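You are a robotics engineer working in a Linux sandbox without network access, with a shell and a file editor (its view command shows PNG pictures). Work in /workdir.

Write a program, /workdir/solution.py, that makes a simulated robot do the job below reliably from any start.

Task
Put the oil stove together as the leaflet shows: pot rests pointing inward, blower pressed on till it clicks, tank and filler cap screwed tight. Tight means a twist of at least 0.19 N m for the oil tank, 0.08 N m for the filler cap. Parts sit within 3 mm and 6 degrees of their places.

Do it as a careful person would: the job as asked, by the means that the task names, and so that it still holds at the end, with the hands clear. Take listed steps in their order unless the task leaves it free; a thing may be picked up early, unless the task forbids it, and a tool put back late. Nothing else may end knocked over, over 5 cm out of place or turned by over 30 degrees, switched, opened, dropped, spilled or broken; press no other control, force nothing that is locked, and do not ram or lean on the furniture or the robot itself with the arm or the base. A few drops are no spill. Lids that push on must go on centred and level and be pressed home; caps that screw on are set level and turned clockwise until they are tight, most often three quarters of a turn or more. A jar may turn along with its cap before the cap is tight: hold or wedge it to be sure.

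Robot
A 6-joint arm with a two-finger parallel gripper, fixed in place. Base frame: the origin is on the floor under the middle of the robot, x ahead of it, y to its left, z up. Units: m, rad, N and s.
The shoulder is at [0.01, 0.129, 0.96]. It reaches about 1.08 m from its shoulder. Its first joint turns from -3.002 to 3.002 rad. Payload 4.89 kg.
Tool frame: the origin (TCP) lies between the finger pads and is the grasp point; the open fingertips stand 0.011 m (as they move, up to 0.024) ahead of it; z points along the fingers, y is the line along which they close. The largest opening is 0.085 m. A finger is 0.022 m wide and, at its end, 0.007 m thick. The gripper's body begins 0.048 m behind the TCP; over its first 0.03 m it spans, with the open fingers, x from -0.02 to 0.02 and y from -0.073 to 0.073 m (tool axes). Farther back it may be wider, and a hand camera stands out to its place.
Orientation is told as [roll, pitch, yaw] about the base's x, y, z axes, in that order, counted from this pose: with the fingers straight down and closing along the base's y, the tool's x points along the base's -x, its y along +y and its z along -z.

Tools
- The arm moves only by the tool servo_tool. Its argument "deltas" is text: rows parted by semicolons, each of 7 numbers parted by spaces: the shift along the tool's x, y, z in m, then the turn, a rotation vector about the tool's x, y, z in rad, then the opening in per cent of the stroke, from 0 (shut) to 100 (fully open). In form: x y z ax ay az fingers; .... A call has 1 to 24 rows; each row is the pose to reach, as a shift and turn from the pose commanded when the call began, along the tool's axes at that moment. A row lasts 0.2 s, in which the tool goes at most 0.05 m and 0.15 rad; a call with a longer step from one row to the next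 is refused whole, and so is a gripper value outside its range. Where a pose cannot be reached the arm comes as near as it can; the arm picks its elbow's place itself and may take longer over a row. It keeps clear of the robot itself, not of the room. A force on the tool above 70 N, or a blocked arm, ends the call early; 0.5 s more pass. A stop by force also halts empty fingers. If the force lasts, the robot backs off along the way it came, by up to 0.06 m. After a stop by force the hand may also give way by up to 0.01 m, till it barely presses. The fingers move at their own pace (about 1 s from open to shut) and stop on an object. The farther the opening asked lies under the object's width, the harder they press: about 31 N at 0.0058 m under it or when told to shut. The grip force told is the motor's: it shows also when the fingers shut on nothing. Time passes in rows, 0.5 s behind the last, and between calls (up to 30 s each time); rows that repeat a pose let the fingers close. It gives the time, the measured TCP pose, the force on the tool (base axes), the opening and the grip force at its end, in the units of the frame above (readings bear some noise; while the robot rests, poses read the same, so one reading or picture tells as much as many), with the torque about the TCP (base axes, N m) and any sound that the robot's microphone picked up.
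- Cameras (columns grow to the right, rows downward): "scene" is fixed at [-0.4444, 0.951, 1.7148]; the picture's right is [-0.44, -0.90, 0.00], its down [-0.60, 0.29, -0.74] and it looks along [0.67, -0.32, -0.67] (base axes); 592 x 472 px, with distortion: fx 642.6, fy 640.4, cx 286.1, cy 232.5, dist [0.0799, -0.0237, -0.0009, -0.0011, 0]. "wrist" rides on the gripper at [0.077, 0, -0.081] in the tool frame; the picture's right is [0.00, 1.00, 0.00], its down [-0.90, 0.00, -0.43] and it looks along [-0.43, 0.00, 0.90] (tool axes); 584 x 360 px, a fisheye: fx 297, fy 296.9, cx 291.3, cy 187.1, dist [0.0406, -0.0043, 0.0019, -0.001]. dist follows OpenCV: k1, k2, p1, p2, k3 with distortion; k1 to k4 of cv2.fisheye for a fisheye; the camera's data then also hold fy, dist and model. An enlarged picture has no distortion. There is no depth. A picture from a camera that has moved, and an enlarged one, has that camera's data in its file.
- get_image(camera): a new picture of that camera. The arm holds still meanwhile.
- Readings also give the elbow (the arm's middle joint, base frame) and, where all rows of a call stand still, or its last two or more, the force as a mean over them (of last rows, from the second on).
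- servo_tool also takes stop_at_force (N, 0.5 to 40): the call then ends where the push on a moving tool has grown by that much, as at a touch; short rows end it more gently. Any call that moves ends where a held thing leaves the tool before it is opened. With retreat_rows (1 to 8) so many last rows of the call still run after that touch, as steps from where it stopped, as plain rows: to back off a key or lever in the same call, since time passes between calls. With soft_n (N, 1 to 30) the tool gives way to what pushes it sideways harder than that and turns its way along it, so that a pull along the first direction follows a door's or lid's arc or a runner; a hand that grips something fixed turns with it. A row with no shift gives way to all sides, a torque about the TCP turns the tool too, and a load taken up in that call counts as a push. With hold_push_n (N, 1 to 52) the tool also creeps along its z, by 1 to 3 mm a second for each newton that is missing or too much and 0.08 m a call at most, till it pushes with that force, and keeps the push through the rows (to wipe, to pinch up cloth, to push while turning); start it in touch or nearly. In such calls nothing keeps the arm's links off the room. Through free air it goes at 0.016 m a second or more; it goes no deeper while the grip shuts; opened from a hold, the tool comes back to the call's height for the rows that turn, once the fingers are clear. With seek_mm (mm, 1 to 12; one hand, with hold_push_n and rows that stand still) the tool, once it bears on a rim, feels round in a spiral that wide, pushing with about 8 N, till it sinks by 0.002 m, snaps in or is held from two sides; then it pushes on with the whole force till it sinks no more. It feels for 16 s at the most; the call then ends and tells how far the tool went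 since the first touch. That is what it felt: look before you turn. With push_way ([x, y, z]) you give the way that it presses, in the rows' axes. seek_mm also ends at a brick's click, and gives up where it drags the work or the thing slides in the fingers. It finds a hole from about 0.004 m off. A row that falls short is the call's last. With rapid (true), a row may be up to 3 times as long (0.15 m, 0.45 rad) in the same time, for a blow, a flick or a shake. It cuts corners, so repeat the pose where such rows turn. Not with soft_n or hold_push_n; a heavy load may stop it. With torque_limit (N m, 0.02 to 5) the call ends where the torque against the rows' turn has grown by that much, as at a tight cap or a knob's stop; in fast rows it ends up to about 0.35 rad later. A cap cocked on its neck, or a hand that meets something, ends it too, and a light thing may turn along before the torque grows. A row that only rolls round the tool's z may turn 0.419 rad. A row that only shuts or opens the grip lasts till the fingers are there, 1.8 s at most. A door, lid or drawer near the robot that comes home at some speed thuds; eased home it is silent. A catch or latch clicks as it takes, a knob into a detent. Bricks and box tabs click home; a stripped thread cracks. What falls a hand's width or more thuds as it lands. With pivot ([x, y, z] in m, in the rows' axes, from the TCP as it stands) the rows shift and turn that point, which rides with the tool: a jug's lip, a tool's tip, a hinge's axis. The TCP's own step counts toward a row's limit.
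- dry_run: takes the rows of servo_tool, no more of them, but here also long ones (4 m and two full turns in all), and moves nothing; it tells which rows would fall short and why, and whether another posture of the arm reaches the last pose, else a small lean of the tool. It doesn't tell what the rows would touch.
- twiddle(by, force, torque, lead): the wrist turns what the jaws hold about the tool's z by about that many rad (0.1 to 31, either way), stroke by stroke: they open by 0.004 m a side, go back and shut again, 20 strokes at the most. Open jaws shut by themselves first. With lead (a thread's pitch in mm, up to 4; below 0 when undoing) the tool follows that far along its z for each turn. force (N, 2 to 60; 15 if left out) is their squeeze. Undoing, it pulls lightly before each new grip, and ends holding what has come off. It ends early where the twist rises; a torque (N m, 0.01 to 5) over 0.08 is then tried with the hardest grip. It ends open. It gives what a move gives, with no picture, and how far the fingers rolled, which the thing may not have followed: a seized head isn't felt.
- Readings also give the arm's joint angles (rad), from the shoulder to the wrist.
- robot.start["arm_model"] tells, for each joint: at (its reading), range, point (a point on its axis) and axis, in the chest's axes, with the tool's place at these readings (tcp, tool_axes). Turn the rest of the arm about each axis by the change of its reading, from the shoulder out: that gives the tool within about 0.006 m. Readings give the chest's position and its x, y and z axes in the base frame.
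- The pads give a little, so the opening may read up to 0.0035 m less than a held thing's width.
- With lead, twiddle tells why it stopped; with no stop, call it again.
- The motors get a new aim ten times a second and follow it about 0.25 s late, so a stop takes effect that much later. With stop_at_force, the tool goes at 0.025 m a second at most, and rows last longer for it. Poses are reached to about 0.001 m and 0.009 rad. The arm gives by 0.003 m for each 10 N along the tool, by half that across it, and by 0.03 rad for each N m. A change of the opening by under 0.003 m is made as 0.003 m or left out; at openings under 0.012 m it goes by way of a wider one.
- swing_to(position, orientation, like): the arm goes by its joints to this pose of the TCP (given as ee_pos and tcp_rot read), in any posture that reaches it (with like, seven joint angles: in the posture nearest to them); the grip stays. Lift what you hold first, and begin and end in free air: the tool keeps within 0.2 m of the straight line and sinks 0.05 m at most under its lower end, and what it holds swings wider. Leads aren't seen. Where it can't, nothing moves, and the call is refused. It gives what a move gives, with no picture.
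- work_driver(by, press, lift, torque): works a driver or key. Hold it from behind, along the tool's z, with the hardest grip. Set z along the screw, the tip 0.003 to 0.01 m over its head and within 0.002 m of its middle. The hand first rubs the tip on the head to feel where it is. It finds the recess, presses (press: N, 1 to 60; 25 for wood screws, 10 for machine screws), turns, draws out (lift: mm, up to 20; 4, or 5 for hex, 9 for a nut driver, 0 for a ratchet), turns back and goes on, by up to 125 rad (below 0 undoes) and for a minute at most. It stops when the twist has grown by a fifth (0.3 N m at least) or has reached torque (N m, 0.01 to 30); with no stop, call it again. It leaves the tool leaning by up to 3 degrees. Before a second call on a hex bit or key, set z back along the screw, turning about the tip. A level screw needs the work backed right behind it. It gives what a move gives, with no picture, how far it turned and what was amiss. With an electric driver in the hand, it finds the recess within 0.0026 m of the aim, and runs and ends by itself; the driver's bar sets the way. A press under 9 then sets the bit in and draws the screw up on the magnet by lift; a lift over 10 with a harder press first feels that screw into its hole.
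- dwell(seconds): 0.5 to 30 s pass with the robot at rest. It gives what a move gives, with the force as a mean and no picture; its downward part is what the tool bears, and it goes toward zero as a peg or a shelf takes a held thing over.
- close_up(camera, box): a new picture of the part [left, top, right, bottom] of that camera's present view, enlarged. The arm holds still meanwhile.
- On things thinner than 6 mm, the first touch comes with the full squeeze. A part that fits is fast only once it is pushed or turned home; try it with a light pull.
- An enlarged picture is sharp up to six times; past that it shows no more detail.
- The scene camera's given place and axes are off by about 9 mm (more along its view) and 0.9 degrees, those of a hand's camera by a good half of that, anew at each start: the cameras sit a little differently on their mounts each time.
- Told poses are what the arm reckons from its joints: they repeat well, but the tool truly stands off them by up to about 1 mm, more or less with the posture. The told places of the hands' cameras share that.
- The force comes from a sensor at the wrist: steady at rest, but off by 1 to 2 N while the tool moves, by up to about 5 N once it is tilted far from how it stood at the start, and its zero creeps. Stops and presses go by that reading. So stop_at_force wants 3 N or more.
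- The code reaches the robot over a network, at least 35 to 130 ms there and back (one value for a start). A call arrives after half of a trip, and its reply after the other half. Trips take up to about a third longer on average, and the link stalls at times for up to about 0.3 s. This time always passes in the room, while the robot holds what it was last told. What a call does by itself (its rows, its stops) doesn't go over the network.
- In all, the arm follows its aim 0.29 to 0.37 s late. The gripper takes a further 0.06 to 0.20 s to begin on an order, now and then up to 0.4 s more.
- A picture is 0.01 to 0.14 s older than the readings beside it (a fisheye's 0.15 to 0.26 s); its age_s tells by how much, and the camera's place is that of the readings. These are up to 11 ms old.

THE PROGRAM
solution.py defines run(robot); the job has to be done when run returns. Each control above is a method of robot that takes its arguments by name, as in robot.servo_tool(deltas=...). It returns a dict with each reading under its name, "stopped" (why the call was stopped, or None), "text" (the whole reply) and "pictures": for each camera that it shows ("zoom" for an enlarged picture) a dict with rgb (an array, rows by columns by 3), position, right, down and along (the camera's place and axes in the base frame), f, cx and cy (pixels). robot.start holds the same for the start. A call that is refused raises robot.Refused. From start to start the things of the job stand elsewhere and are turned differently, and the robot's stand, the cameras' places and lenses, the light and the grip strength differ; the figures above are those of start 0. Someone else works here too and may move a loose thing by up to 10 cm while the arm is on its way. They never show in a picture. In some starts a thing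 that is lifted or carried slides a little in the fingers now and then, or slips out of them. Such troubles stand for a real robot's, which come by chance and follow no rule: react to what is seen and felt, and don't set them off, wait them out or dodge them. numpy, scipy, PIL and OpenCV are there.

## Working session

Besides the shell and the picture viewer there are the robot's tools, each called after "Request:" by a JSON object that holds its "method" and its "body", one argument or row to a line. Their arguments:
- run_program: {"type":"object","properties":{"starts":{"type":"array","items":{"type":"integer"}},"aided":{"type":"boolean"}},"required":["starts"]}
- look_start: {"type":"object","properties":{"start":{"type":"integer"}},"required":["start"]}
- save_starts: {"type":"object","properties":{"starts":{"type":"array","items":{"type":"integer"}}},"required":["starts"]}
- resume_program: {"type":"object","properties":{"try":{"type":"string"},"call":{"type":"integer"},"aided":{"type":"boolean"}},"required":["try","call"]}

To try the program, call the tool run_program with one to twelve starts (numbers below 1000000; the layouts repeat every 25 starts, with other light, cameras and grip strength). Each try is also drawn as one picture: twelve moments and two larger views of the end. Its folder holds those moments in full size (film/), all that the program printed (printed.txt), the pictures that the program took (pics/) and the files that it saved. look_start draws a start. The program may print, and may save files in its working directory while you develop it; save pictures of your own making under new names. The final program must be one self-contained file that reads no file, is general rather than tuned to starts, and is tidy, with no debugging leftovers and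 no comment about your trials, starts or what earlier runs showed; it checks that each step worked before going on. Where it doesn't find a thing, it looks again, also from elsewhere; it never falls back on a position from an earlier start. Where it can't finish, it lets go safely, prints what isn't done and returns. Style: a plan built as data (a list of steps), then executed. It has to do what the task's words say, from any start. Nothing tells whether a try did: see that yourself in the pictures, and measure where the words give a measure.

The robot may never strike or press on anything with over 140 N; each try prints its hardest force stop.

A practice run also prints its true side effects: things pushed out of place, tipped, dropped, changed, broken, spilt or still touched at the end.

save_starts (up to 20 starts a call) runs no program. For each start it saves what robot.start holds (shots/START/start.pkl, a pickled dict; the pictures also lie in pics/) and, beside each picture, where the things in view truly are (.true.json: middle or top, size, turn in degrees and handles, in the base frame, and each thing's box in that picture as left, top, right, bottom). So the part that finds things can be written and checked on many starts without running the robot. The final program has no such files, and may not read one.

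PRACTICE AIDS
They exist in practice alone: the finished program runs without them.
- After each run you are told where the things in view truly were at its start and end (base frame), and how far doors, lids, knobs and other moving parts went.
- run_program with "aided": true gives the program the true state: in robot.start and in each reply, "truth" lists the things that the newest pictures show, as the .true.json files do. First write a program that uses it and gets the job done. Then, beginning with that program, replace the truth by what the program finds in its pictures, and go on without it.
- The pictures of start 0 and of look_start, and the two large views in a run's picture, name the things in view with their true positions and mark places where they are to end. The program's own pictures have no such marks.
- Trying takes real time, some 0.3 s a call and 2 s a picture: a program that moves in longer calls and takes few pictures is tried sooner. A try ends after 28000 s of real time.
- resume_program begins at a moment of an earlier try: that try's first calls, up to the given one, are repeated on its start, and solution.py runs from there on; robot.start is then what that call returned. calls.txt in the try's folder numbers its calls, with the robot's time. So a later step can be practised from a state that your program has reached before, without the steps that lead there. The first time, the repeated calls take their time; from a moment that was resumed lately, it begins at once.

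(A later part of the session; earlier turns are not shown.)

```bash
cd /workdir && cat src/60_grasps.py
```

```text
# -------------------------------------------------------------------------------------- grasps

CAMERA = np.array([0.077, 0, -0.081])
SPINS = 24
STEEPEST = 62 * DEG
HOVER = 6 * MM


class Grip:
    """One way to hold a part: the tool's pose in the part's frame, and the width between the pads."""

    def __init__(self, name, tool, width, cost=0.0):
        shape = SHAPES[name]
        self.tool, self.width = tool, width
        self.opening = min(STROKE, width + (0.022 if width < 0.01 else 0.016))
        # How far the fingers draw back to be clear of the part.
        self.back = np.clip(fingertip(width) - apply(inv(tool), shape.corners)[:, 2].min() + 15 * MM, 0.04, 0.09)
        # Whether the camera looks along the part, and sees neither its lean nor what is under it.
        sight = apply(tool, CAMERA) - [0, 0, shape.centre[2]]
        self.blind = abs(sight[2]) > np.cos(22 * DEG) * norm(sight)
        self.cost = cost + 0.3 * self.blind


def grips(name, width, holds, places=(np.eye(4),), cost=0.0):
    """Grips at these (height on the part, depth between the pads), at all leans about the closing line."""
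    found, width = [], width * MM
    for (order, (height, bite)), place, degrees in itertools.product(enumerate(holds), places, range(-180, 180, 10)):
        tool = (place @ shift(z=height * MM) @ turn(y=degrees * DEG) @ FINGERS_DOWN
                @ shift(z=bite * MM - fingertip(width)))
        grip = Grip(name, tool, width, cost + 0.08 * order)
        poses = np.array([tool @ shift(z=-part * grip.back) for part in np.linspace(0, 1, 6)])
        spheres = spheres_at(poses, np.vstack(hand_spheres(grip.opening))).reshape(-1, 4)
        if np.min(SHAPES[name].distances(spheres[:, :3], spheres[:, 3] + 0.01) - spheres[:, 3]) > 3 * MM:
            found.append(grip)
    return found


BOTH_WAYS = (np.eye(4), turn(z=np.pi))
GRIPS = {
    "riser": grips("riser", 30, [(55, 15), (48, 10), (35, 6), (15, 8)]),
    "head": grips("head", 39.8, [(18.3, 12), (18.3, 8), (18.3, 4)]) + grips("head", 21.2, [(0, 4)], cost=0.8),
    "sleeve": (grips("sleeve", 2.4, [(94, 12)], [way @ shift(y=43.5 * MM) for way in BOTH_WAYS])
               + grips("sleeve", 2.4, [(96, 7)], [way @ shift(y=43.5 * MM) for way in BOTH_WAYS], 0.4)
               + grips("sleeve", 5, [(108, 13)], [way @ shift(y=42.3 * MM) for way in BOTH_WAYS], 0.7)),
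    "pot rest": (grips("pot rest", 24.8, [(85, 15), (85, 8), (62, 6)], BOTH_WAYS)
                 + grips("pot rest", 24.8, [(52, 12), (54, 4)], [turn(z=90 * DEG) @ way for way in BOTH_WAYS], 0.4)
                 + grips("pot rest", 5.8, [(100, 12), (100, 6)], [shift(38 * MM) @ way for way in BOTH_WAYS], 0.8)),
    "blower": grips("blower", 54, [(58, 18), (52, 16), (52, 8), (72, 7), (40, 7)]),
    "tank": grips("tank", 56, [(56, 18), (46, 16), (46, 8), (64, 7), (28, 7), (12, 6)]),
    "cap": grips("cap", 33.8, [(8, 5), (9, 4), (10, 3.5), (7.5, 8), (3, 3)]),
}


def spun(name, pose):
    """All the poses in which a part would look the same as in this one."""
    count = SPINS if is_round(name) else 1
    return np.array([pose @ turn(z=2 * np.pi * i / count) for i in range(count)])


@dataclass
class Move:
    """Taking a part, as it lies in the source pose, with this grip and leaving it in the goal pose."""
    cost: float
    grip: Grip
    source: np.ndarray
    goal: np.ndarray
    final: bool          # the goal is its seat
    stroke: float = 0.0  # how far the grip can turn it there


class Planner:
    """Chooses grips and resting places that the arm can reach without touching anything."""

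    def __init__(self, bench):
        self.bench, self.kinematics = bench, bench.kinematics
        self.mishaps = []  # poses of the tool in which taking a part came to nothing, each with the cost of a repeat

    def costs(self, part, grip, poses, lift):
        """How awkward it is to take or leave the part in each of these poses; infinite if impossible."""
        tools = poses @ grip.tool
        tilts = np.arccos(np.clip(-tools[:, 2, 2], -1, 1))
        costs, usable = np.full(len(tools), np.inf), np.flatnonzero(tilts < STEEPEST)
        if not len(usable):
            return costs
        tools = tools[usable]
        farther = tools.copy()
        farther[:, :2, 3] *= 1.005
        stages = np.array([tools, tools @ shift(z=-grip.back / 3), tools @ shift(z=-grip.back),
                           shift(z=lift) @ tools, farther])
        angles, within = self.kinematics.solve(stages, 0.03)
        angles = angles.reshape(5, -1, 6)
        within = within.reshape(5, -1).all(axis=0) & (np.ptp(angles, axis=0).max(axis=1) < 1)
        if within.any():
            spheres = [self.bench.robot_spheres(stages[stage, within], opening) for stage, opening in (
                (0, grip.opening), (1, grip.opening), (2, grip.opening), (0, grip.width), (3, grip.width))]
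            room = self.bench.room(np.hstack(spheres), self.bench.besides(part))
            cost = tilts[usable[within]] + 0.05 * abs(angles[0, within, 5]) + 0.6 * np.exp(-abs(room) / (4 * MM))
            costs[usable[within]] = np.where(room > 2 * MM, cost, np.inf)
        return costs

    def takes(self, part, pose):
        """For each grip that can take the part from this pose: its cost, and the pose as it meets it."""
        poses, found = spun(part.name, pose), {}
        if part.name in REVERSIBLE and lean(pose) > 0.2:
            poses = np.vstack([poses, end_for_end(part.name, poses)])
        for grip in GRIPS[part.name]:
            tools, costs = poses @ grip.tool, self.costs(part, grip, poses, LIFT) + grip.cost
            for tool, cost in self.mishaps:
                moved, leant = norm((tools - tool)[:, :3, 3], axis=1), norm((tools - tool)[:, :3, 2], axis=1)
                costs += cost * np.exp(-moved / 0.04 - leant) * (tools[:, :3, 1] @ tool[:3, 1]) ** 2
            if np.isfinite(costs.min()):
                found[grip] = costs.min(), poses[np.argmin(costs)]
        return found

    def best_move(self, part, takes, goals, lift, final):
        moves = []
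        for grip, (cost, source) in takes.items():
            costs = self.costs(part, grip, goals, lift)
            if np.isfinite(costs.min()):
                moves.append(Move(cost + (1 + final) * costs.min(), grip, source, goals[np.argmin(costs)], final))
        return min(moves, key=lambda move: move.cost, default=None)

    def stroke(self, part, grip, seat, lift):
        """The longest clockwise turn that a grip can give a part on its seat: first pose, angle, cost."""
        poses = spun(part.name, seat)[::-1]
        costs = self.costs(part, grip, poses, lift)
        runs = [np.argmin(np.r_[np.roll(np.isfinite(costs), -first), False]) for first in range(SPINS)]
        first, count = np.argmax(runs), max(runs)
        if count < 4:
            return seat, 0.0, np.inf
        return poses[first], (count - 1) * 2 * np.pi / SPINS, np.roll(costs, -first)[:count].mean() + 3 / count

    def seating(self, part, takes, seats, step):
        """The best move that brings the part straight to one of its seats, if there is one."""
        lift = step.entry + HOVER
        takes = {grip: take for grip, take in takes.items() if not grip.blind}
        if not step.twist:
            return self.best_move(part, takes, np.vstack([spun(part.name, seat) for seat in seats]), lift, True)
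        moves = []
        for grip, (cost, source) in takes.items():
            if -grip.tool[2, 2] > np.cos(35 * DEG):
                goal, angle, turning = self.stroke(part, grip, seats[0], lift)
                if angle:
                    moves.append(Move(cost + 2 * turning, grip, source, goal, True, angle))
        return min(moves, key=lambda move: move.cost, default=None)

    def resting_places(self, part, upright):
        """Sets of poses in which to set a part down: upright, or lying with its top rather towards the robot."""
        spots = self.bench.free_spots(part)
        if upright:
            for spot in spots[:4]:
                poses = np.vstack([spun(part.name, spot @ turn(z=yaw) @ stance(part.name, UPRIGHT))
                                   for yaw in headings(part.name, UPRIGHT, 12)])
                yield from [poses] if is_round(part.name) else [poses, *poses[::2, None]]
            return
        lying = [resting for resting in RESTING[part.name] if abs(resting[2, 2]) < 0.9][:3]
        for spot, degrees, resting in itertools.product(spots[:3], (180, 125, -125, 80, -80), lying):
            yaw = degrees * DEG - np.arctan2(resting[1, 2], resting[0, 2])
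            yield spun(part.name, self.kinematics.facing(spot[:3, 3]) @ turn(z=yaw) @ stance(part.name, resting))

    def next_move(self, part, takes, seats, step, rests=(0, 1, 2)):
        """The first move of the shortest way to a seat, with one of these numbers of rests on the bench."""
        for count in rests if takes else ():
            if count == 0 and (move := self.seating(part, takes, seats, step)):
                return move
            for goals in self.resting_places(part, count == 1) if count else ():
                move = self.best_move(part, takes, goals, LIFT, False)
                if move and self.next_move(part, self.takes(part, move.goal), seats, step, range(count)):
                    return move
        return None

    def way_down(self, part, grip, source):
        """A move that gets a held part back onto the bench: where it came from if that is near, else anywhere."""
        near = [source[None]] if gap(source, part.pose)[0] < 2 * LIFT else []
        for goals in itertools.chain(near, self.resting_places(part, True), self.resting_places(part, False),
                                     [source[None]]):
            if move := self.best_move(part, {grip: (0.0, source)}, goals, LIFT, False):
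                return move
        raise Setback(f"there is no place to set the {part.name} down")
```

```bash
cd /workdir && cat src/10_geom.py src/40_arm.py src/50_bench.py src/70_plan.py
```

```text
"""Puts the oil stove together in the order of its leaflet.

The parts are found and measured by fitting their known shapes to the pictures of the hand's
camera.  Each step of PLAN brings one part upright into the hand, lines it up over its seat by
sight, seats it by feel, and looks at the result.  Poses are 4x4 matrices; units are m, rad, N.
"""
import contextlib
import functools
import itertools
from dataclasses import dataclass

import cv2
import numpy as np
from numpy.linalg import inv, norm
from scipy.ndimage import maximum_filter, uniform_filter
from scipy.spatial import ConvexHull, cKDTree
from scipy.spatial.transform import Rotation

MM = 0.001
DEG = np.pi / 180


class Setback(Exception):
    """Something did not go as planned; the step can be taken up again."""


# ------------------------------------------------------------------------------------ geometry

def shift(x=0.0, y=0.0, z=0.0):
    pose = np.eye(4)
    pose[:3, 3] = x, y, z
    return pose


def turn(x=0.0, y=0.0, z=0.0):
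    """The rotation with this rotation vector."""
    pose = np.eye(4)
    pose[:3, :3] = Rotation.from_rotvec([x, y, z]).as_matrix()
    return pose


def about_vertical(point, angle):
    """The motion that turns things about the vertical through a point."""
    return shift(*point) @ turn(z=angle) @ shift(*-point)


def apply(pose, points):
    return points @ pose[:3, :3].T + pose[:3, 3]


def rotation_vector(pose):
    return Rotation.from_matrix(pose[..., :3, :3]).as_rotvec()


def gap(first, second):
    """Distance and angle between two poses."""
    step = inv(first) @ second
    return norm(step[:3, 3]), norm(rotation_vector(step))


def line(start, end, step=0.04, angle_step=0.12):
    """Poses on the straight way from start (left out) to end."""
    distance, angle = gap(start, end)
    count = max(1, int(np.ceil(max(distance / step, angle / angle_step))))
    whole = inv(start) @ end
    return [start @ shift(*whole[:3, 3] * part) @ turn(*rotation_vector(whole) * part)
            for part in np.arange(1, count + 1) / count]


def resample(poses, step, angle_step):
    """The way through these poses (the first left out) in steps no longer than this."""
    return [pose for start, end in zip(poses, poses[1:]) for pose in line(start, end, step, angle_step)]


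def tipped(poses, ups):
    """The poses, each tipped in its place until this direction of its own points straight up."""
    poses = np.array(poses)
    now = np.einsum("nij,nj->ni", poses[:, :3, :3], ups)
    axes = np.cross(now, [0, 0, 1])
    sines = norm(axes, axis=1, keepdims=True) + 1e-12
    poses[:, :3, :3] = Rotation.from_rotvec(axes / sines * np.arctan2(sines, now[:, 2:])).as_matrix() @ poses[:, :3, :3]
    return poses


def lean(pose):
    """Angle between a pose's z axis and the vertical."""
    return np.arccos(np.clip(pose[2, 2], -1, 1))


def heading(pose):
    return np.arctan2(pose[1, 0], pose[0, 0])


FINGERS_DOWN = np.diag([-1.0, 1.0, -1.0, 1.0])


# ----------------------------------------------------------------------------------------- arm

STROKE = 0.085
ARM_GIVE = 0.3 * MM  # for each newton


def fingertip(opening):
    """How far the fingertips stand ahead of the TCP."""
    return -0.033 + np.sqrt(0.057 ** 2 - (opening / 2 - 0.0057) ** 2)


class Kinematics:
    """Closed-form kinematics of the arm in its elbow-up posture, for stacks of poses."""

    def __init__(self, start):
        model = start["arm_model"]
        joints = [0, 1, 3, 4, 5, 6]
        points = np.array(model["point"])[joints]
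        self.origin = points[0] + start["chest position"]
        self.range = np.array(model["range"])[joints] + [0.08, -0.08]
        self.range[4:] = (0.4, 2.48), (-2.85, 2.85)  # bent farther, the open fingers would meet the wrist
        across = np.array(model["axis"][1])
        offsets = np.diff(points, axis=0)
        aside = offsets @ across
        self.upper, self.fore = norm(offsets - np.outer(aside, across), axis=1)[1:3]
        self.forearm_aside, self.wrist_aside = aside[:3].sum(), aside[:4].sum()
        self.wrist = norm(offsets[4, :2])
        self.hand = norm(points[5] - model["tcp"]) + abs(offsets[4, 2])

    @staticmethod
    def wrist_axes(yaw, pitch, roll):
        return Rotation.from_euler("ZYX", np.c_[yaw, pitch, roll]).as_matrix()

    def solve(self, poses, margin=0.0):
        """Joint angles for these poses, and which of the poses are within reach, with this angle to spare."""
        poses = np.reshape(poses, (-1, 4, 4))
        along = poses[:, :3, 2]
        centre = poses[:, :3, 3] - self.hand * along - self.origin
        out = np.sqrt(np.maximum(norm(centre[:, :2], axis=1) ** 2 - self.wrist_aside ** 2, 1e-6))
        yaw = np.arctan2(centre[:, 1], centre[:, 0]) - np.arctan2(self.wrist_aside, out)
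        ahead = along[:, 0] * np.cos(yaw) + along[:, 1] * np.sin(yaw)
        aside = along[:, 1] * np.cos(yaw) - along[:, 0] * np.sin(yaw)
        pitch, roll = np.arctan2(-ahead, -along[:, 2]), np.arcsin(np.clip(aside, -1, 1))
        x, z = out - self.wrist * np.cos(pitch), centre[:, 2] + self.wrist * np.sin(pitch)
        cosine = (x * x + z * z - self.upper ** 2 - self.fore ** 2) / (2 * self.upper * self.fore)
        elbow = np.arccos(np.clip(cosine, -1, 1))
        shoulder = np.arctan2(x, z) - np.arctan2(self.fore * np.sin(elbow),
                                                 self.upper + self.fore * np.cos(elbow))
        rest = self.wrist_axes(yaw, pitch, roll).transpose(0, 2, 1) @ (poses @ FINGERS_DOWN)[:, :3, :3]
        angles = np.c_[yaw, shoulder, elbow, shoulder + elbow - pitch, np.pi / 2 - roll,
                       -np.arctan2(rest[:, 1, 0], rest[:, 0, 0])]
        within = ((angles > self.range[:, 0] + margin) & (angles < self.range[:, 1] - margin)).all(axis=1)
        # Turned far to a side, the upper arm would meet the robot's body; the sooner, the more it leans back.
        within &= yaw > np.interp(shoulder, [-0.4, 0, 1.2], [-1.2, -1.81, -2.0]) + margin
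        within &= yaw < np.interp(shoulder, [-0.4, 0.05], [0.4, 2.1]) - margin
        return angles, within & (x > 0.22) & (norm(poses[:, :2, 3] - self.origin[:2], axis=1) > 0.28)

    def within_reach(self, pose):
        """The nearest pose at the same height that the arm reaches."""
        if self.solve(pose)[1][0]:
            return pose
        outward = self.facing(pose[:3, 3])[:3, 0]
        turns = np.array([about_vertical(self.origin, angle) for angle in np.arange(-20, 21) * 0.03])
        shifts = np.array([shift(*outward * distance) for distance in np.arange(-75, 40) * 4 * MM])
        poses = np.reshape(turns[:, None] @ shifts @ pose, (-1, 4, 4))
        return poses[np.argmin(norm(poses[:, :3, 3] - pose[:3, 3], axis=1) - self.solve(poses)[1])]

    def facing(self, point):
        """The frame at a point whose x axis leads away from the robot."""
        x, y = point[:2] - self.origin[:2]
        return shift(*point) @ turn(z=np.arctan2(y, x))

    def links(self, angles):
        """Places of the elbow and the three wrist joints, and the poses of the tool."""
        yaw, shoulder, elbow, wrist, roll, spin = angles.T
        pitch, zero = shoulder + elbow - wrist, 0 * yaw
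        first = np.c_[self.upper * np.sin(shoulder), zero + self.forearm_aside, self.upper * np.cos(shoulder)]
        second = first + self.fore * np.c_[np.sin(shoulder + elbow), zero, np.cos(shoulder + elbow)]
        third = second + [0, self.wrist_aside - self.forearm_aside, 0]
        fourth = third + self.wrist * np.c_[np.cos(pitch), zero, -np.sin(pitch)]
        places = np.stack([first, second, third, fourth], axis=1)
        places = places @ self.wrist_axes(yaw, zero, zero).transpose(0, 2, 1) + self.origin
        poses = np.tile(np.eye(4), (len(angles), 1, 1))
        poses[:, :3, :3] = (self.wrist_axes(yaw, pitch, np.pi / 2 - roll) @ self.wrist_axes(-spin, zero, zero)
                            @ FINGERS_DOWN[:3, :3])
        poses[:, :3, 3] = places[:, 3] + self.hand * poses[:, :3, 2]
        return places, poses

    def can_follow(self, poses):
        """Whether the arm can go through these poses, which lie close together, without a jump."""
        angles, within = self.solve(poses)
        return within[1:-1].all() and abs(np.diff(angles, axis=0)).max() < 0.5

    def between(self, start, end, level):
        """Poses from start to end: all joints turn evenly, or, if level, as far as it keeps the tool's lean even."""
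        poses = self.links(np.linspace(*self.solve([start, end])[0], 241))[1]
        return tipped(poses, np.linspace(start[2, :3], end[2, :3], 241)) if level else poses

    def sweep(self, start, end, level):
        """Rows from start (left out) to end; level ones if they are asked for and within reach."""
        poses = self.between(start, end, level and self.can_follow(self.between(start, end, True)))
        steps = inv(poses[:-1]) @ poses[1:]
        effort = np.maximum(norm(steps[:, :3, 3], axis=1) / 0.04, norm(rotation_vector(steps), axis=1) / 0.12)
        effort = np.r_[0, np.cumsum(effort)]
        marks = np.linspace(0, effort[-1], int(effort[-1]) + 2)[1:-1]
        return [*poses[np.searchsorted(effort, marks)], end]


class Arm:
    """Moves the tool and keeps the newest readings."""

    def __init__(self, robot):
        self.robot = robot
        self.kinematics = Kinematics(robot.start)
        self.grip, self.heard = STROKE, ""
        self.note(robot.start)

    def note(self, reply):
        self.pose = shift(*reply["ee_pos"])
        self.pose[:3, :3] = Rotation.from_euler("xyz", reply["tcp_rot"]).as_matrix()
        self.pose = self.pose @ FINGERS_DOWN
        self.opening = reply["opening"]
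        self.force = np.array(reply.get("mean force", reply["ft_force"]), float)
        self.torque = np.array(reply["wrist_torque"], float)
        self.text = reply["text"]
        self.heard += "".join(row for row in reply["text"].splitlines() if row.startswith("heard"))
        return reply["stopped"] or ("out of reach" if "out of reach" in reply["text"] else None)

    def follow(self, poses, **options):
        """Takes the tool through these poses; returns why it stopped early, or None."""
        origin, percent = self.pose, float(np.clip(100 * self.grip / STROKE, 0, 100))
        for first in range(0, len(poses), 24):
            batch = poses[first:first + 24]
            steps = inv(origin) @ np.array(batch)
            rows = np.c_[steps[:, :3, 3], rotation_vector(steps), np.full(len(steps), percent)]
            deltas = "; ".join(" ".join(f"{value:.5f}" for value in row) for row in rows)
            stopped = self.note(self.robot.servo_tool(deltas=deltas, **options))
            if stopped:
                return stopped
            origin = batch[-1]
        return None

        self.grip = opening
        self.follow([self.pose])

    def rest(self, seconds=0.5):
        self.note(self.robot.dwell(seconds=seconds))



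# ------------------------------------------------------------------------------- keeping clear

BENCH_HEIGHT = 0.74
WALL_BEHIND_LEAFLET = 0.22
AMPLE_ROOM = 25 * MM
LIFT = 25 * MM


def spheres_at(poses, spheres):
    centres = spheres[:, :3] @ poses[:, :3, :3].transpose(0, 2, 1) + poses[:, None, :3, 3]
    return np.dstack([centres, np.broadcast_to(spheres[:, 3], centres.shape[:2])])


class Bench:
    """What stands on the bench, and how near the robot would come to it."""

    def __init__(self, kinematics, z=BENCH_HEIGHT, things=()):
        self.kinematics, self.z, self.things = kinematics, z, list(things)
        self.inner = np.zeros((0, 2))  # places well inside the bench's edges

    def named(self, name):
        return [thing for thing in self.things if thing.name == name]

    def besides(self, *things):
        return [thing for thing in self.things if thing not in things]

    def move_stove(self, carrier, pose):
        """Gives a carrier a new pose; if it is the base, all that is on the stove goes with it."""
        motion = pose @ inv(carrier.pose)
        for thing in self.things:
            if thing is carrier or (carrier.name == "base" and thing.step):
                thing.pose = motion @ thing.pose

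    def room(self, spheres, things):
        """For each row of spheres, the least room that the bench top and the things leave it."""
        centres, radii = spheres[..., :3].reshape(-1, 3), spheres[..., 3].ravel()
        room = centres[:, 2] - self.z + 1 * MM
        for thing in things:
            local = apply(inv(thing.pose), centres)
            room = np.minimum(room, thing.shape.distances(local, radii + AMPLE_ROOM))
            if thing.name == "leaflet":
                room = np.minimum(room, WALL_BEHIND_LEAFLET - local[:, 0])
        return np.minimum((room - radii).reshape(spheres.shape[:2]).min(axis=1), AMPLE_ROOM)

    def free_spots(self, part):
        """Places to set a part down, well apart from each other; roomy, handy and near ones first."""
        spots = np.c_[self.inner, np.full(len(self.inner), self.z)]
        room = np.full(len(spots), 0.13)
        for thing, height in itertools.product(self.besides(part), (0.02, 0.08)):
            room = np.minimum(room, thing.shape.distances(apply(inv(thing.pose), spots + [0, 0, height]), 0.13))
        reach = norm(spots[:, :2] - self.kinematics.origin[:2], axis=1)
        costs = norm(spots - part.centre, axis=1) - 4 * room + 5 * np.maximum(abs(reach - 0.62) - 0.13, 0)
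        chosen = []
        for spot in spots[[index for index in np.argsort(costs) if room[index] > 0.065]]:
            if all(norm(spot - other) > 0.09 for other in chosen):
                chosen.append(spot)
        return [shift(*spot) for spot in chosen]

    def robot_spheres(self, poses, opening):
        """Hand and arm as spheres for each of the tool's poses, with a margin behind the fingers."""
        poses = np.reshape(poses, (-1, 4, 4))
        fingers, body = hand_spheres(opening)
        joints = self.kinematics.links(self.kinematics.solve(poses)[0])[0]
        mix = np.array([[4, 0, 0, 0], [3, 1, 0, 0], [2, 2, 0, 0], [1, 3, 0, 0], [0, 4, 0, 0],
                        [0, 2, 2, 0], [0, 0, 4.5, -0.5], [0, 0, 2, 2], [0, 0, 0, 4]]) / 4
        radii = np.array([85, 60, 60, 60, 70, 52, 58, 52, 68]) * MM
        links = np.dstack([mix @ joints, np.tile(radii, (len(poses), 1))])
        return np.hstack([spheres_at(poses, np.vstack([fingers, body + [0, 0, 0, 5 * MM]])), links])


class Pathfinder:
    """Finds ways that keep the robot, and a part that it holds with this grip, clear of everything."""

    def __init__(self, bench, opening, held, grip):
        self.bench, self.kinematics = bench, bench.kinematics
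        self.opening, self.held, self.grip = opening, held, grip

    def spheres(self, poses):
        """The robot and the part, with a margin for it to slide, as spheres for each of the tool's poses."""
        spheres = self.bench.robot_spheres(poses, self.opening)
        if not self.held:
            return spheres
        part = spheres_at(poses @ inv(self.grip.tool), self.held.shape.spheres)
        return np.hstack([spheres, part + [0, 0, -4 * MM, 8 * MM]])

    def room(self, spheres):
        return self.bench.room(spheres, self.bench.besides(self.held))

    def effort(self, start, end):
        first, last = self.kinematics.solve([start, end])[0]
        return gap(start, end)[0] + 0.15 * norm(last - first)

    def route(self, start, end):
        """The lowest way between two poses of the tool that goes up, across and down."""
        kinematics, options = self.kinematics, []
        for top in max(start[2, 3], end[2, 3]) + np.array([0, 0.03, 0.06, 0.1, 0.14, 0.19, 0.25]):
            corners = [kinematics.within_reach(shift(z=top - pose[2, 3]) @ pose) for pose in (start, end)]
            way = [start, *line(start, corners[0]), *kinematics.sweep(*corners, level=bool(self.held)),
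                   *line(corners[1], end)]
            way = [start, *(pose for before, pose in zip(way, way[1:-1]) if max(gap(before, pose)) > 1 * MM), end]
            spheres = self.spheres(np.array(resample(way, 0.015, 0.06)))
            room = self.room(spheres)
            off_ends = [norm(spheres[..., :3] - spheres[i, :, :3], axis=2).min(axis=1) for i in (0, -1)]
            wanted = np.minimum(room[0] + 0.15 * off_ends[0], room[-1] + 0.15 * off_ends[1])
            spare = np.min(room - np.minimum(wanted - 2 * MM, 20 * MM))
            if spare >= 0:
                return way[1:]
            if room.min() > min(3 * MM, room[0] - 0.5 * MM):
                options.append((spare, way[1:]))
        if not options:
            raise Setback("there is no clear way for the arm")
        return max(options, key=lambda option: option[0])[1]

    def low_route(self, start, end):
        """That way, let down wherever there is room to spare, so that a part has no height to fall from."""
        poses = np.array([start, *resample([start, *self.route(start, end)], 0.02, 0.1)])
        low, sinking = poses.copy(), np.arange(1, len(poses) - 1)
        while len(sinking):
            trial = shift(z=-8 * MM) @ low[sinking]
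            free = (self.room(self.spheres(trial)) >= AMPLE_ROOM) & self.kinematics.solve(trial)[1]
            sinking = sinking[free]
            low[sinking] = trial[free]
        smooth = uniform_filter(maximum_filter(low[:, 2, 3], 3), 3)
        low[1:-1, 2, 3] = np.minimum(smooth, poses[:, 2, 3])[1:-1]
        return [pose for before, pose in zip(low, low[1:-1]) if max(gap(before, pose)) > 2 * MM] + [end]

    def tippings(self, start, end):
        """Ways to tip the part in one place from its lean at the start to that at the end; least detour first."""
        shape, tipping = self.held.shape, []
        for tool in tipped([start] * 17, np.linspace(start[2, :3], end[2, :3], 17)):
            pose = tool @ inv(self.grip.tool)
            x, y, _ = apply(pose, shape.centre)
            tipping.append(shift(-x, -y, LIFT - apply(pose, shape.corners)[:, 2].min()) @ tool)
        ends = [apply(tool @ inv(self.grip.tool), shape.centre)[:2] for tool in (start, end)]
        spots = [shift(*place, self.bench.z) for place in ends] + self.bench.free_spots(self.held)[:6]
        ways = [spot @ turn(z=degrees * DEG) @ tipping for spot in spots for degrees in range(-180, 180, 15)]
        for way in sorted(ways, key=lambda way: self.effort(start, way[0]) + self.effort(way[-1], end)):
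            whole = [self.kinematics.between(start, way[0], True), way, self.kinematics.between(way[-1], end, True)]
            if self.kinematics.can_follow(np.vstack(whole)) and self.room(self.spheres(way)).min() > 8 * MM:
                yield way

    def carrying_route(self, start, end):
        """A slow way on which the part keeps its lean, and is tipped, if it must be, at rest just over the bench."""
        if start[2, :3] @ end[2, :3] < np.cos(25 * DEG):
            for tipping in itertools.islice(self.tippings(start, end), 3):
                with contextlib.suppress(Setback):
                    way = [*self.low_route(start, tipping[0]), *tipping[1:], *self.low_route(tipping[-1], end)]
                    log("tipping", tipping[0], len(way))
                    return resample([start, *way], 0.025, 0.12)
            log("no tipping")
        return resample([start, *self.low_route(start, end)], 0.025, 0.12)


# ---------------------------------------------------------------------------------------- plan

@dataclass(eq=False)
class Step:
    title: str
    part: str
    onto: str           # the thing that carries the part
    seats: list         # the poses in which the part may end, in that thing's frame
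    entry: float        # how far above its seat the part first meets it
    press: float = 0.0  # the push that clicks it home
    twist: float = 0.0  # the twist that counts as tight


THREAD = 4.5 * MM  # how far above its seat a threaded part bears before it is turned
SOCKETS = [turn(z=quarter * 90 * DEG) @ shift(-84 * MM, 0, 54.7 * MM) for quarter in range(4)]

PLAN = [
    Step("air riser onto the peg", "riser", "base", [shift(z=30 * MM)], 20 * MM),
    Step("burner head into the riser", "head", "riser", [shift(z=56.3 * MM)], 13.7 * MM),
    Step("flame sleeve into the bowl", "sleeve", "base", [shift(z=30 * MM)], 40 * MM),
    *[Step(f"pot rest {number} into a socket, fin inward", "pot rest", "base", SOCKETS, 30.3 * MM)
      for number in (1, 2, 3, 4)],
    Step("blower pressed onto the spigot", "blower", "base", [shift(-165 * MM, 0, 29 * MM)], 21 * MM, press=35),
    Step("oil tank screwed onto the valve", "tank", "base", [shift(165 * MM, 0, 93 * MM)], 8 * MM, twist=0.19),
    Step("filler cap screwed onto the tank", "cap", "tank", [shift(z=83.5 * MM)], 10 * MM, twist=0.08),
]


def stove_before(step, base):
    """The things that make up the stove when a step comes, and a seat for that step's part."""
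    stove = [base]
    for earlier in PLAN[:PLAN.index(step) + 1]:
        carrier = next(thing for thing in stove if thing.name == earlier.onto)
        number = sum(thing.name == earlier.part for thing in stove)
        stove.append(Thing(earlier.part, carrier.pose @ earlier.seats[number]))
    return stove[:-1], stove[-1].pose
```

```bash
cd /workdir && cat src/80_hand.py src/90_job.py
```

```text
# ---------------------------------------------------------------------------------------- hand

class Hand:
    """Moves the tool about the bench, with or without a part in its fingers."""

    def __init__(self, arm, bench):
        self.arm, self.bench = arm, bench
        self.held = None  # the part in the fingers
        self.grip = None  # the way in which it lies there

    def holding(self, pose):
        """The tool's pose when the held part has this one."""
        return pose @ self.grip.tool

    def follow(self, poses, **options):
        stopped = self.arm.follow(poses, **options)
        if self.held:
            self.held.pose = self.arm.pose @ inv(self.grip.tool)
            if "left the tool" in (stopped or "") or self.arm.opening < self.grip.width - 5 * MM:
                part, self.held = self.held, None
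                self.bench.things.remove(part)
                log("lost", part.pose, stopped, self.arm.opening, self.arm.heard)
                raise Setback(f"the {part.name} slipped out of the fingers")
        return stopped

    def travel(self, goal):
        """Takes the tool to a pose in free air, around everything."""
        if not self.bench.kinematics.solve(goal)[1][0]:
            raise Setback("a pose is out of reach")
        finder = Pathfinder(self.bench, self.arm.grip, self.held, self.grip)
        stopped = self.follow((finder.carrying_route if self.held else finder.route)(self.arm.pose, goal))
        if stopped or gap(self.arm.pose, goal)[0] > 8 * MM:
            raise Setback(f"the arm was held up on its way ({stopped})")

    def carry_over(self, pose):
        """Carries the held part to just so high over a pose that it would touch nothing if it had slid."""
        poses = np.array([shift(z=rise * MM) @ pose for rise in range(0, 90, 10)])
        room = self.bench.room(spheres_at(poses, self.held.shape.spheres), self.bench.besides(self.held))
        self.travel(self.bench.kinematics.within_reach(self.holding(poses[np.argmax(room)])))

    def glide(self, goal):
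        """A short straight move in free air."""
        stopped = self.follow(line(self.arm.pose, goal, 0.005, 0.06) + [goal], stop_at_force=20)
        if stopped:
            raise Setback(f"the arm was held up ({stopped})")

    def come_down(self, goal):
        """Glides across to above a pose, and only then down to it."""
        height = self.arm.pose[2, 3] - goal[2, 3]
        if height > 5 * MM:
            self.glide(self.bench.kinematics.within_reach(shift(z=height) @ goal))
        self.glide(goal)

    def home_in(self, goal):
        """Takes out the arm's play: glides to the goal until the tool is measured to be there."""
        for _ in range(3):
            if gap(self.arm.pose, goal)[0] > 0.35 * MM:
                self.glide(goal)

    def creep(self, goal, force, step=2 * MM):
        """A slow straight move that ends at a touch; returns whether it did."""
        return bool(self.follow(line(self.arm.pose, goal, step), stop_at_force=force))

    def push(self, poses, force, **options):
        """Goes through the poses while pushing straight down."""
        return self.follow(poses, hold_push_n=force, push_way=(-self.arm.pose[2, :3]).tolist(), **options)

    def withdraw(self):
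        """Draws the open fingers back and up from where they are."""
        for back, up in (0.03, 0), (0, 0.08):
            goal = self.bench.kinematics.within_reach(shift(z=up) @ self.arm.pose @ shift(z=-back))
            self.follow(line(self.arm.pose, goal, 0.015))

    def take(self, part, grip):
        """Goes on to a part from the stand-off and shuts the fingers on it."""
        self.glide(part.pose @ grip.tool @ shift(z=-grip.back))
        if self.creep(part.pose @ grip.tool, 6, 5 * MM):
            raise Setback(f"the fingers met something on the way to the {part.name}")
        self.held, self.grip = part, grip
        self.shut()

    def shut(self):
        self.arm.grip = max(self.grip.width - 10 * MM, 0)
        self.follow([self.arm.pose])
        if abs(self.arm.opening - self.grip.width) > 2 * MM:
            self.arm.rest()
        log("gripped", self.arm.opening, self.grip.width)
        if abs(self.arm.opening - self.grip.width) > 3 * MM:
            raise Setback(f"the {self.release().name} does not lie right between the fingers")

    def open(self):
        part, self.held = self.held, None
        self.arm.set_grip(self.grip.opening)
        return part

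    def back_off(self):
        """Draws the open fingers back until they are clear of the part that they held."""
        self.glide(self.bench.kinematics.within_reach(self.arm.pose @ shift(z=-self.grip.back)))

    def release(self):
        part = self.open()
        self.back_off()
        return part

    def pull_holds(self, hanging):
        """Tries with a light pull whether the held part is fast; hanging is the force as it hangs free."""
        height = self.arm.pose[2, 3]
        for _ in range(12):
            rise = np.clip((self.arm.force[2] - hanging + 6) * ARM_GIVE / 2, 1 * MM, 3 * MM)
            self.follow([shift(z=rise) @ self.arm.pose] * 3)
            log("pull", self.arm.force[2] - hanging, self.arm.pose[2, 3] - height)
            if self.arm.pose[2, 3] > height + 4 * MM:
                break
            if self.arm.force[2] < hanging - 5:
                return True
        return False

    def wring(self, angle, twist):
        """One clockwise stroke about the held part's axis under a light push; returns whether it met this twist."""
        count = int(angle / 0.125) + 1
        poses = [about_vertical(self.held.pose[:3, 3], -angle * (index + 1) / count) @ self.arm.pose
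                 for index in range(count)]
        stopped = self.push(poses + poses[-1:], 4, torque_limit=twist)
        log("wring", angle, self.held.pose, self.arm.force, self.arm.torque, (stopped or "")[:50])
        return bool(stopped)

    def twist_on(self, part):
        """The wrist's reading of the twist about a part's axis."""
        lever = self.arm.pose[:3, 3] - part.pose[:3, 3]
        return self.arm.torque[2] + np.cross(lever, self.arm.force)[2]

    def tighten(self, angle, twist):
        """Turns the held part on in small steps until it takes this twist, and opens; returns the twist it took."""
        part, slack = self.held, self.twist_on(self.held)
        for _ in range(int(min(angle, 1.0) / 0.04)):
            self.follow([about_vertical(part.pose[:3, 3], -0.04) @ self.arm.pose] * 2)
            loaded = self.twist_on(part)
            log("snug", loaded - slack)
            if loaded - slack > twist:
                break
        self.open()
        log("twist", loaded - self.twist_on(part), self.arm.heard)
        return loaded - self.twist_on(part)

    def take_again(self, part, tool):
        """Turns the open fingers back round a part to this pose of the tool and shuts them; returns the angle."""
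        first, now = tool @ inv(self.grip.tool), self.arm.pose @ inv(self.grip.tool)
        axis, back = first[:3, 3], (heading(first) - heading(now) + 0.2) % (2 * np.pi) - 0.2
        self.follow([about_vertical(axis, -left) @ tool for left in np.linspace(back, 0, int(abs(back) / 0.13) + 2)])
        self.home_in(tool)
        log("again", inv(tool) @ self.arm.pose)
        self.held = part
        self.shut()
        return back

    def press_on(self, part, force):
        """Presses on the top of a part with the shut fingertips."""
        fingers = hand_spheres(0.0)[0]
        tips = apply(self.arm.pose, fingers[:, :3] * [1, 0, 1])
        top = apply(part.pose, np.array([0, 0, part.shape.corners[:, 2].max()]))
        touch = shift(*top - tips[np.argmin(tips[:, 2])] + [0, 0, fingers[0, 3]]) @ self.arm.pose
        self.withdraw()
        self.arm.set_grip(0.0)
        self.travel(shift(z=LIFT) @ touch)
        if self.creep(shift(z=-5 * MM) @ touch, 5):
            self.push([self.arm.pose] * 8, force)
        self.glide(shift(z=LIFT) @ touch)


# ----------------------------------------------------------------------------------------- job

TRIES = 8
MOST_TURNS = 6


class Job:
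    """Carries out the steps of the plan."""

    def __init__(self, robot):
        self.arm = Arm(robot)
        self.bench = Bench(self.arm.kinematics)
        self.planner = Planner(self.bench)
        self.hand = Hand(self.arm, self.bench)
        self.eyes = Eyes(robot, self.hand)
        self.troubles = (Setback, robot.Refused)
        self.step = PLAN[0]
        self.unchecked = set({step.part: step for step in PLAN}.values())  # for being out of reach when they come
        self.source = None          # where the newest part was taken from
        self.last_take = np.eye(4)  # the tool's pose there
        self.hanging = 0.0          # the upward force on the tool while that part hangs free over its seat

    def done(self, step):
        return any(thing.step is step for thing in self.bench.things)

    def free_seats(self, step):
        carriers = [thing for thing in self.bench.named(step.onto) if thing.step or thing.name == "base"]
        taken = [thing.pose[:3, 3] for thing in self.bench.named(step.part) if thing.step]
        seats = [carrier.pose @ seat for carrier in carriers for seat in step.seats]
        return [seat for seat in seats if all(norm(seat[:3, 3] - place) > 0.01 for place in taken)]

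    def seat_under(self, part, step):
        """The seat that a part has entered, if any."""
        for seat in self.free_seats(step):
            x, y, z = part.pose[:3, 3] - seat[:3, 3]
            if np.hypot(x, y) < 4 * MM and -5 * MM < z < step.entry - 2 * MM and lean(part.pose) < 8 * DEG:
                return seat
        return None

    # Single actions

    def grasp(self, part, move):
        part.pose, self.source, self.arm.grip = move.source, move.source, move.grip.opening
        self.last_take = part.pose @ move.grip.tool
        self.hand.travel(self.last_take @ shift(z=-move.grip.back))
        self.eyes.see_loose(part)
        try:
            self.hand.take(part, move.grip)
        except Setback:
            self.planner.mishaps.append((self.last_take, 1.7))
            raise

    def lift(self):
        """Raises the held part until all of it is seen to be off the bench; one that is held by its end swings down."""
        hand = self.hand
        for _ in range(5):
            if hand.creep(self.bench.kinematics.within_reach(shift(z=LIFT) @ self.arm.pose), 14, 5 * MM):
                raise Setback(f"the {hand.release().name} is caught on something")
            with contextlib.suppress(Setback):
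                self.eyes.see_held(self.eyes.look(), 0.6)
                if apply(hand.held.pose, hand.held.shape.corners)[:, 2].min() > self.bench.z + LIFT / 2:
                    return
        self.eyes.see_held(self.eyes.look())

    def pick_up(self, part, move, step, seats, rests):
        """Takes a part off the bench; returns its move, planned anew if it has shifted in the fingers."""
        self.grasp(part, move)
        self.lift()
        slid, swung = gap(move.grip.tool, self.hand.grip.tool)
        if slid > 8 * MM or swung > 8 * DEG:
            takes = {self.hand.grip: (0.0, move.source)}
            move = (self.planner.next_move(part, takes, seats, step, rests)
                    or self.planner.way_down(part, self.hand.grip, move.source))
            log("replanned", move.final, move.grip.tool, move.goal)
        return move

    def set_down(self, goal):
        """Carries the held part to a pose on the bench, and lets go of it there."""
        hand = self.hand
        hand.travel(hand.holding(shift(z=LIFT) @ goal))
        with contextlib.suppress(Setback):
            self.eyes.see_held(self.eyes.look())
        hand.come_down(hand.holding(shift(z=LIFT) @ goal))
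        hand.creep(hand.holding(shift(z=4 * MM) @ goal), 6, 4 * MM)
        hand.creep(hand.holding(shift(z=-4 * MM) @ goal), 4, 0.8 * MM)
        log("put down", hand.held.pose[2, 3] - goal[2, 3], self.arm.force)
        hand.held.pose = goal
        return hand.release()

    def line_up(self, step, carrier, seat):
        """Holds the part just over a seat of its carrier, by sight."""
        hand, hover = self.hand, shift(z=step.entry + HOVER)
        for _ in range(4):
            view = self.eyes.look()
            self.eyes.see_held(view)
            if not self.eyes.see_carrier(carrier, [view]):
                raise Setback(f"the {carrier.name} is not where it was")
            distance, angle = gap(self.arm.pose, hand.holding(hover @ carrier.pose @ seat))
            if distance < 1.5 * MM and angle < 0.02:
                break
            hand.come_down(hand.holding(hover @ carrier.pose @ seat))
        self.hanging = self.arm.force[2]
        hand.home_in(hand.holding(shift(z=step.entry + 2.5 * MM) @ carrier.pose @ seat))

    def insert(self, step, goal, seek):
        """Lowers the held part onto its seat, feeling round for it if told to; returns whether it went in."""
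        hand = self.hand
        hand.creep(hand.holding(shift(z=-4 * MM) @ goal), 6, 1.5 * MM)
        log("inserted", inv(goal) @ hand.held.pose, self.arm.force)

        def is_in():
            return hand.held.pose[2, 3] - goal[2, 3] < ((THREAD + step.entry) / 2 if step.twist else 4 * MM)

        if not is_in():
            self.eyes.see_held(self.eyes.look())
        if not is_in():
            hand.push([self.arm.pose] * 6, 11)
            log("pushed", inv(goal) @ hand.held.pose, self.arm.force, tail(self))
        if not is_in() and seek:
            hand.push([self.arm.pose] * 2, 11, seek_mm=3)
            log("pushed seek", inv(goal) @ hand.held.pose, self.arm.force, tail(self))
        return is_in()

    def bring_to_seat(self, step, carrier, seat):
        self.hand.carry_over(shift(z=step.entry + HOVER) @ carrier.pose @ seat)
        for number in range(4):
            self.line_up(step, carrier, seat)
            if self.insert(step, carrier.pose @ seat, seek=number > 0):
                return
            self.hand.glide(self.hand.holding(shift(z=step.entry + HOVER) @ carrier.pose @ seat))
        raise Setback(f"the {step.part} does not go onto its seat")

    def press(self, step):
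        """Presses the held part home: in the fingers, and then from above if they cannot hold against it."""
        hand, self.arm.heard = self.hand, ""
        for force in np.array([0.4, 0.55, 0.7]) * step.press:
            if "snap" not in self.arm.heard:
                hand.push([self.arm.pose] * 6, force)
                log("press", force, hand.held.pose, self.arm.force, self.arm.heard)
        fast = hand.pull_holds(self.hanging)
        if not fast:
            hand.creep(shift(z=-10 * MM) @ self.arm.pose, 5, 1 * MM)
        part = hand.release()
        if not fast:
            self.arm.heard = ""
            hand.press_on(part, step.press)
            if "snap" not in self.arm.heard:
                raise Setback(f"the {part.name} has not clicked")

    def screw(self, step, move):
        """Turns the held part clockwise, stroke by stroke, until it is tight."""
        hand, part, resists, turned = self.hand, self.hand.held, False, 0.0
        first = shift(z=move.goal[2, 3] - part.pose[2, 3]) @ self.arm.pose
        while turned < MOST_TURNS * 2 * np.pi:
            if not resists:
                resists = hand.wring(move.stroke, 1.5 * step.twist)
                if not turned and not hand.pull_holds(self.hanging):
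                    raise Setback(f"the thread of the {part.name} has not taken")
                hand.open()
            elif hand.tighten(move.stroke, 1.6 * step.twist + 0.06) > 1.3 * step.twist + 0.04:
                hand.back_off()
                return
            else:
                resists = False
            turned += max(hand.take_again(part, first), 1.0)
        raise Setback(f"the {part.name} does not get tight")

    # Steps

    def choose(self, step):
        """The part for a step and its next move: the farthest of those that need the fewest rests on their way."""
        parts = sorted((part for part in self.bench.named(step.part) if not part.step),
                       key=lambda part: (self.seat_under(part, step) is None, -norm(part.centre[:2])))
        seats = self.free_seats(step)
        if not parts or not seats:
            raise Setback(f"the {step.onto if parts else step.part} is not to be seen")
        for rests, part in itertools.product((0, 1, 2), parts):
            under, takes = self.seat_under(part, step), self.planner.takes(part, part.pose)
            if move := self.planner.next_move(part, takes, seats if under is None else [under], step, (rests,)):
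                if under is not None and move.final:
                    move.source = shift(z=part.pose[2, 3] - under[2, 3]) @ move.goal
                log("move", move.final, move.source, move.grip.tool, move.goal)
                return part, move
        raise Setback(f"the arm cannot get at the {step.part}")

    def fetch_early(self):
        """Brings in the parts that the growing stove would put out of the arm's reach."""
        for step in [step for step in PLAN if step in self.unchecked]:
            stove, seat = stove_before(step, self.bench.named("base")[0])
            later = Bench(self.bench.kinematics, self.bench.z, stove + self.bench.named("leaflet"))
            remote = [part for part in self.bench.named(step.part)
                      if not part.step and not Planner(later).takes(part, part.pose)]
            for part in remote:
                log("remote", part.name)
                if move := self.planner.next_move(part, self.planner.takes(part, part.pose), [seat], step, (1, 2)):
                    self.eyes.see_loose(self.set_down(self.pick_up(part, move, step, [seat], (1, 2)).goal))
            if not remote:
                self.unchecked.remove(step)

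    def fetch(self, step):
        """Gets a part into the hand in a way that suits its seat; returns the move that is left to make."""
        for _ in range(4):
            part, move = self.choose(step)
            if move.final and self.seat_under(part, step) is not None:
                self.grasp(part, move)
                return move
            move = self.pick_up(part, move, step, self.free_seats(step), (0, 1, 2))
            if move.final:
                return move
            self.eyes.see_loose(self.set_down(move.goal))
        raise Setback(f"the {step.part} cannot be taken in a way that suits its seat")

    def attempt(self, step):
        self.fetch_early()
        move = self.fetch(step)
        part, carrier = self.hand.held, self.bench.named(step.onto)[0]
        seat = inv(carrier.pose) @ move.goal
        if self.seat_under(part, step) is None:
            self.bring_to_seat(step, carrier, seat)
        elif not step.twist:
            self.insert(step, move.goal, seek=True)
        if step.press:
            self.press(step)
        elif step.twist:
            self.screw(step, move)
        else:
            self.hand.release()
        if not (self.eyes.see_seated(part, carrier, seat, [self.eyes.look()])
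                or self.eyes.see_seated(part, carrier, seat, self.eyes.circle(part.centre, 0.16, FOUR_SIDES))):
            raise Setback(f"the {part.name} does not sit right")
        part.step, part.seat = step, seat

    def let_go(self, step):
        """Leaves a held part on its seat or on the bench, and draws the hand back."""
        hand = self.hand
        if hand.held:
            with contextlib.suppress(Setback):
                self.eyes.see_held(self.eyes.look(), 0.6)
        if hand.held and self.seat_under(hand.held, step) is not None:
            hand.release()
        elif hand.held:
            self.set_down(self.planner.way_down(hand.held, hand.grip, self.source).goal)
        hand.withdraw()
        self.arm.set_grip(STROKE)

    def persist(self, title, action, remedy):
        """Tries an action until it works, with the remedy after each setback; returns whether it did."""
        for number in range(TRIES):
            try:
                if number:
                    remedy()
                action(number)
                return True
            except self.troubles as trouble:
                print(f"{title}: {trouble}")
        return False

    def begin(self):
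        return self.persist("first look", lambda number: self.eyes.get_bearings(55 if number else 40),
                            self.hand.withdraw)

    def do(self, step):
        def recover():
            point = self.arm.pose[:3, 3]
            self.planner.mishaps.append((self.last_take, 0.3))
            self.let_go(step)
            self.eyes.look_for_things(point, step.part, self.free_seats(step))

        log("==", step.title, clock(self)); save(self, "state%d.pkl" % PLAN.index(step))
        self.step = step
        return self.done(step) or self.persist(step.title, lambda number: self.attempt(step), recover)

    def inspect(self):
        """Looks the stove over from all sides; parts that are seen to be out of place count as not done."""
        def look_over(number):
            views = self.eyes.circle(self.bench.named("base")[0].centre + [0, 0, 0.05], 0.22, FOUR_SIDES)
            for part in [thing for thing in self.bench.things if thing.step]:
                showing = in_sight(part, views, self.bench.besides(part))
                carrier = self.bench.named(part.step.onto)[0]
                if showing and not self.eyes.see_seated(part, carrier, part.seat, showing):
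                    print(f"last look: the {part.name} does not sit right")
                    part.step = None

        log("== inspect", clock(self))
        self.persist("last look", look_over, self.hand.withdraw)
        return all(self.done(step) for step in PLAN)

    def finish(self):
        """Leaves the hand empty and clear of everything."""
        def set_down_here():
            if self.hand.held:
                self.hand.creep(shift(z=self.bench.z - self.arm.pose[2, 3]) @ self.arm.pose, 5, 4 * MM)
                self.hand.open()

        self.persist("letting go", lambda number: self.let_go(self.step), set_down_here)


def run(robot):
    job = Job(robot); JOB[0] = job
    if job.begin():
        for _ in range(2):
            if not all(job.do(step) for step in PLAN) or job.inspect():
                break
    job.finish()
    left = [step.title for step in PLAN if not job.done(step)]
    print("Not done: " + "; ".join(left) if left else "The stove is put together.")
```

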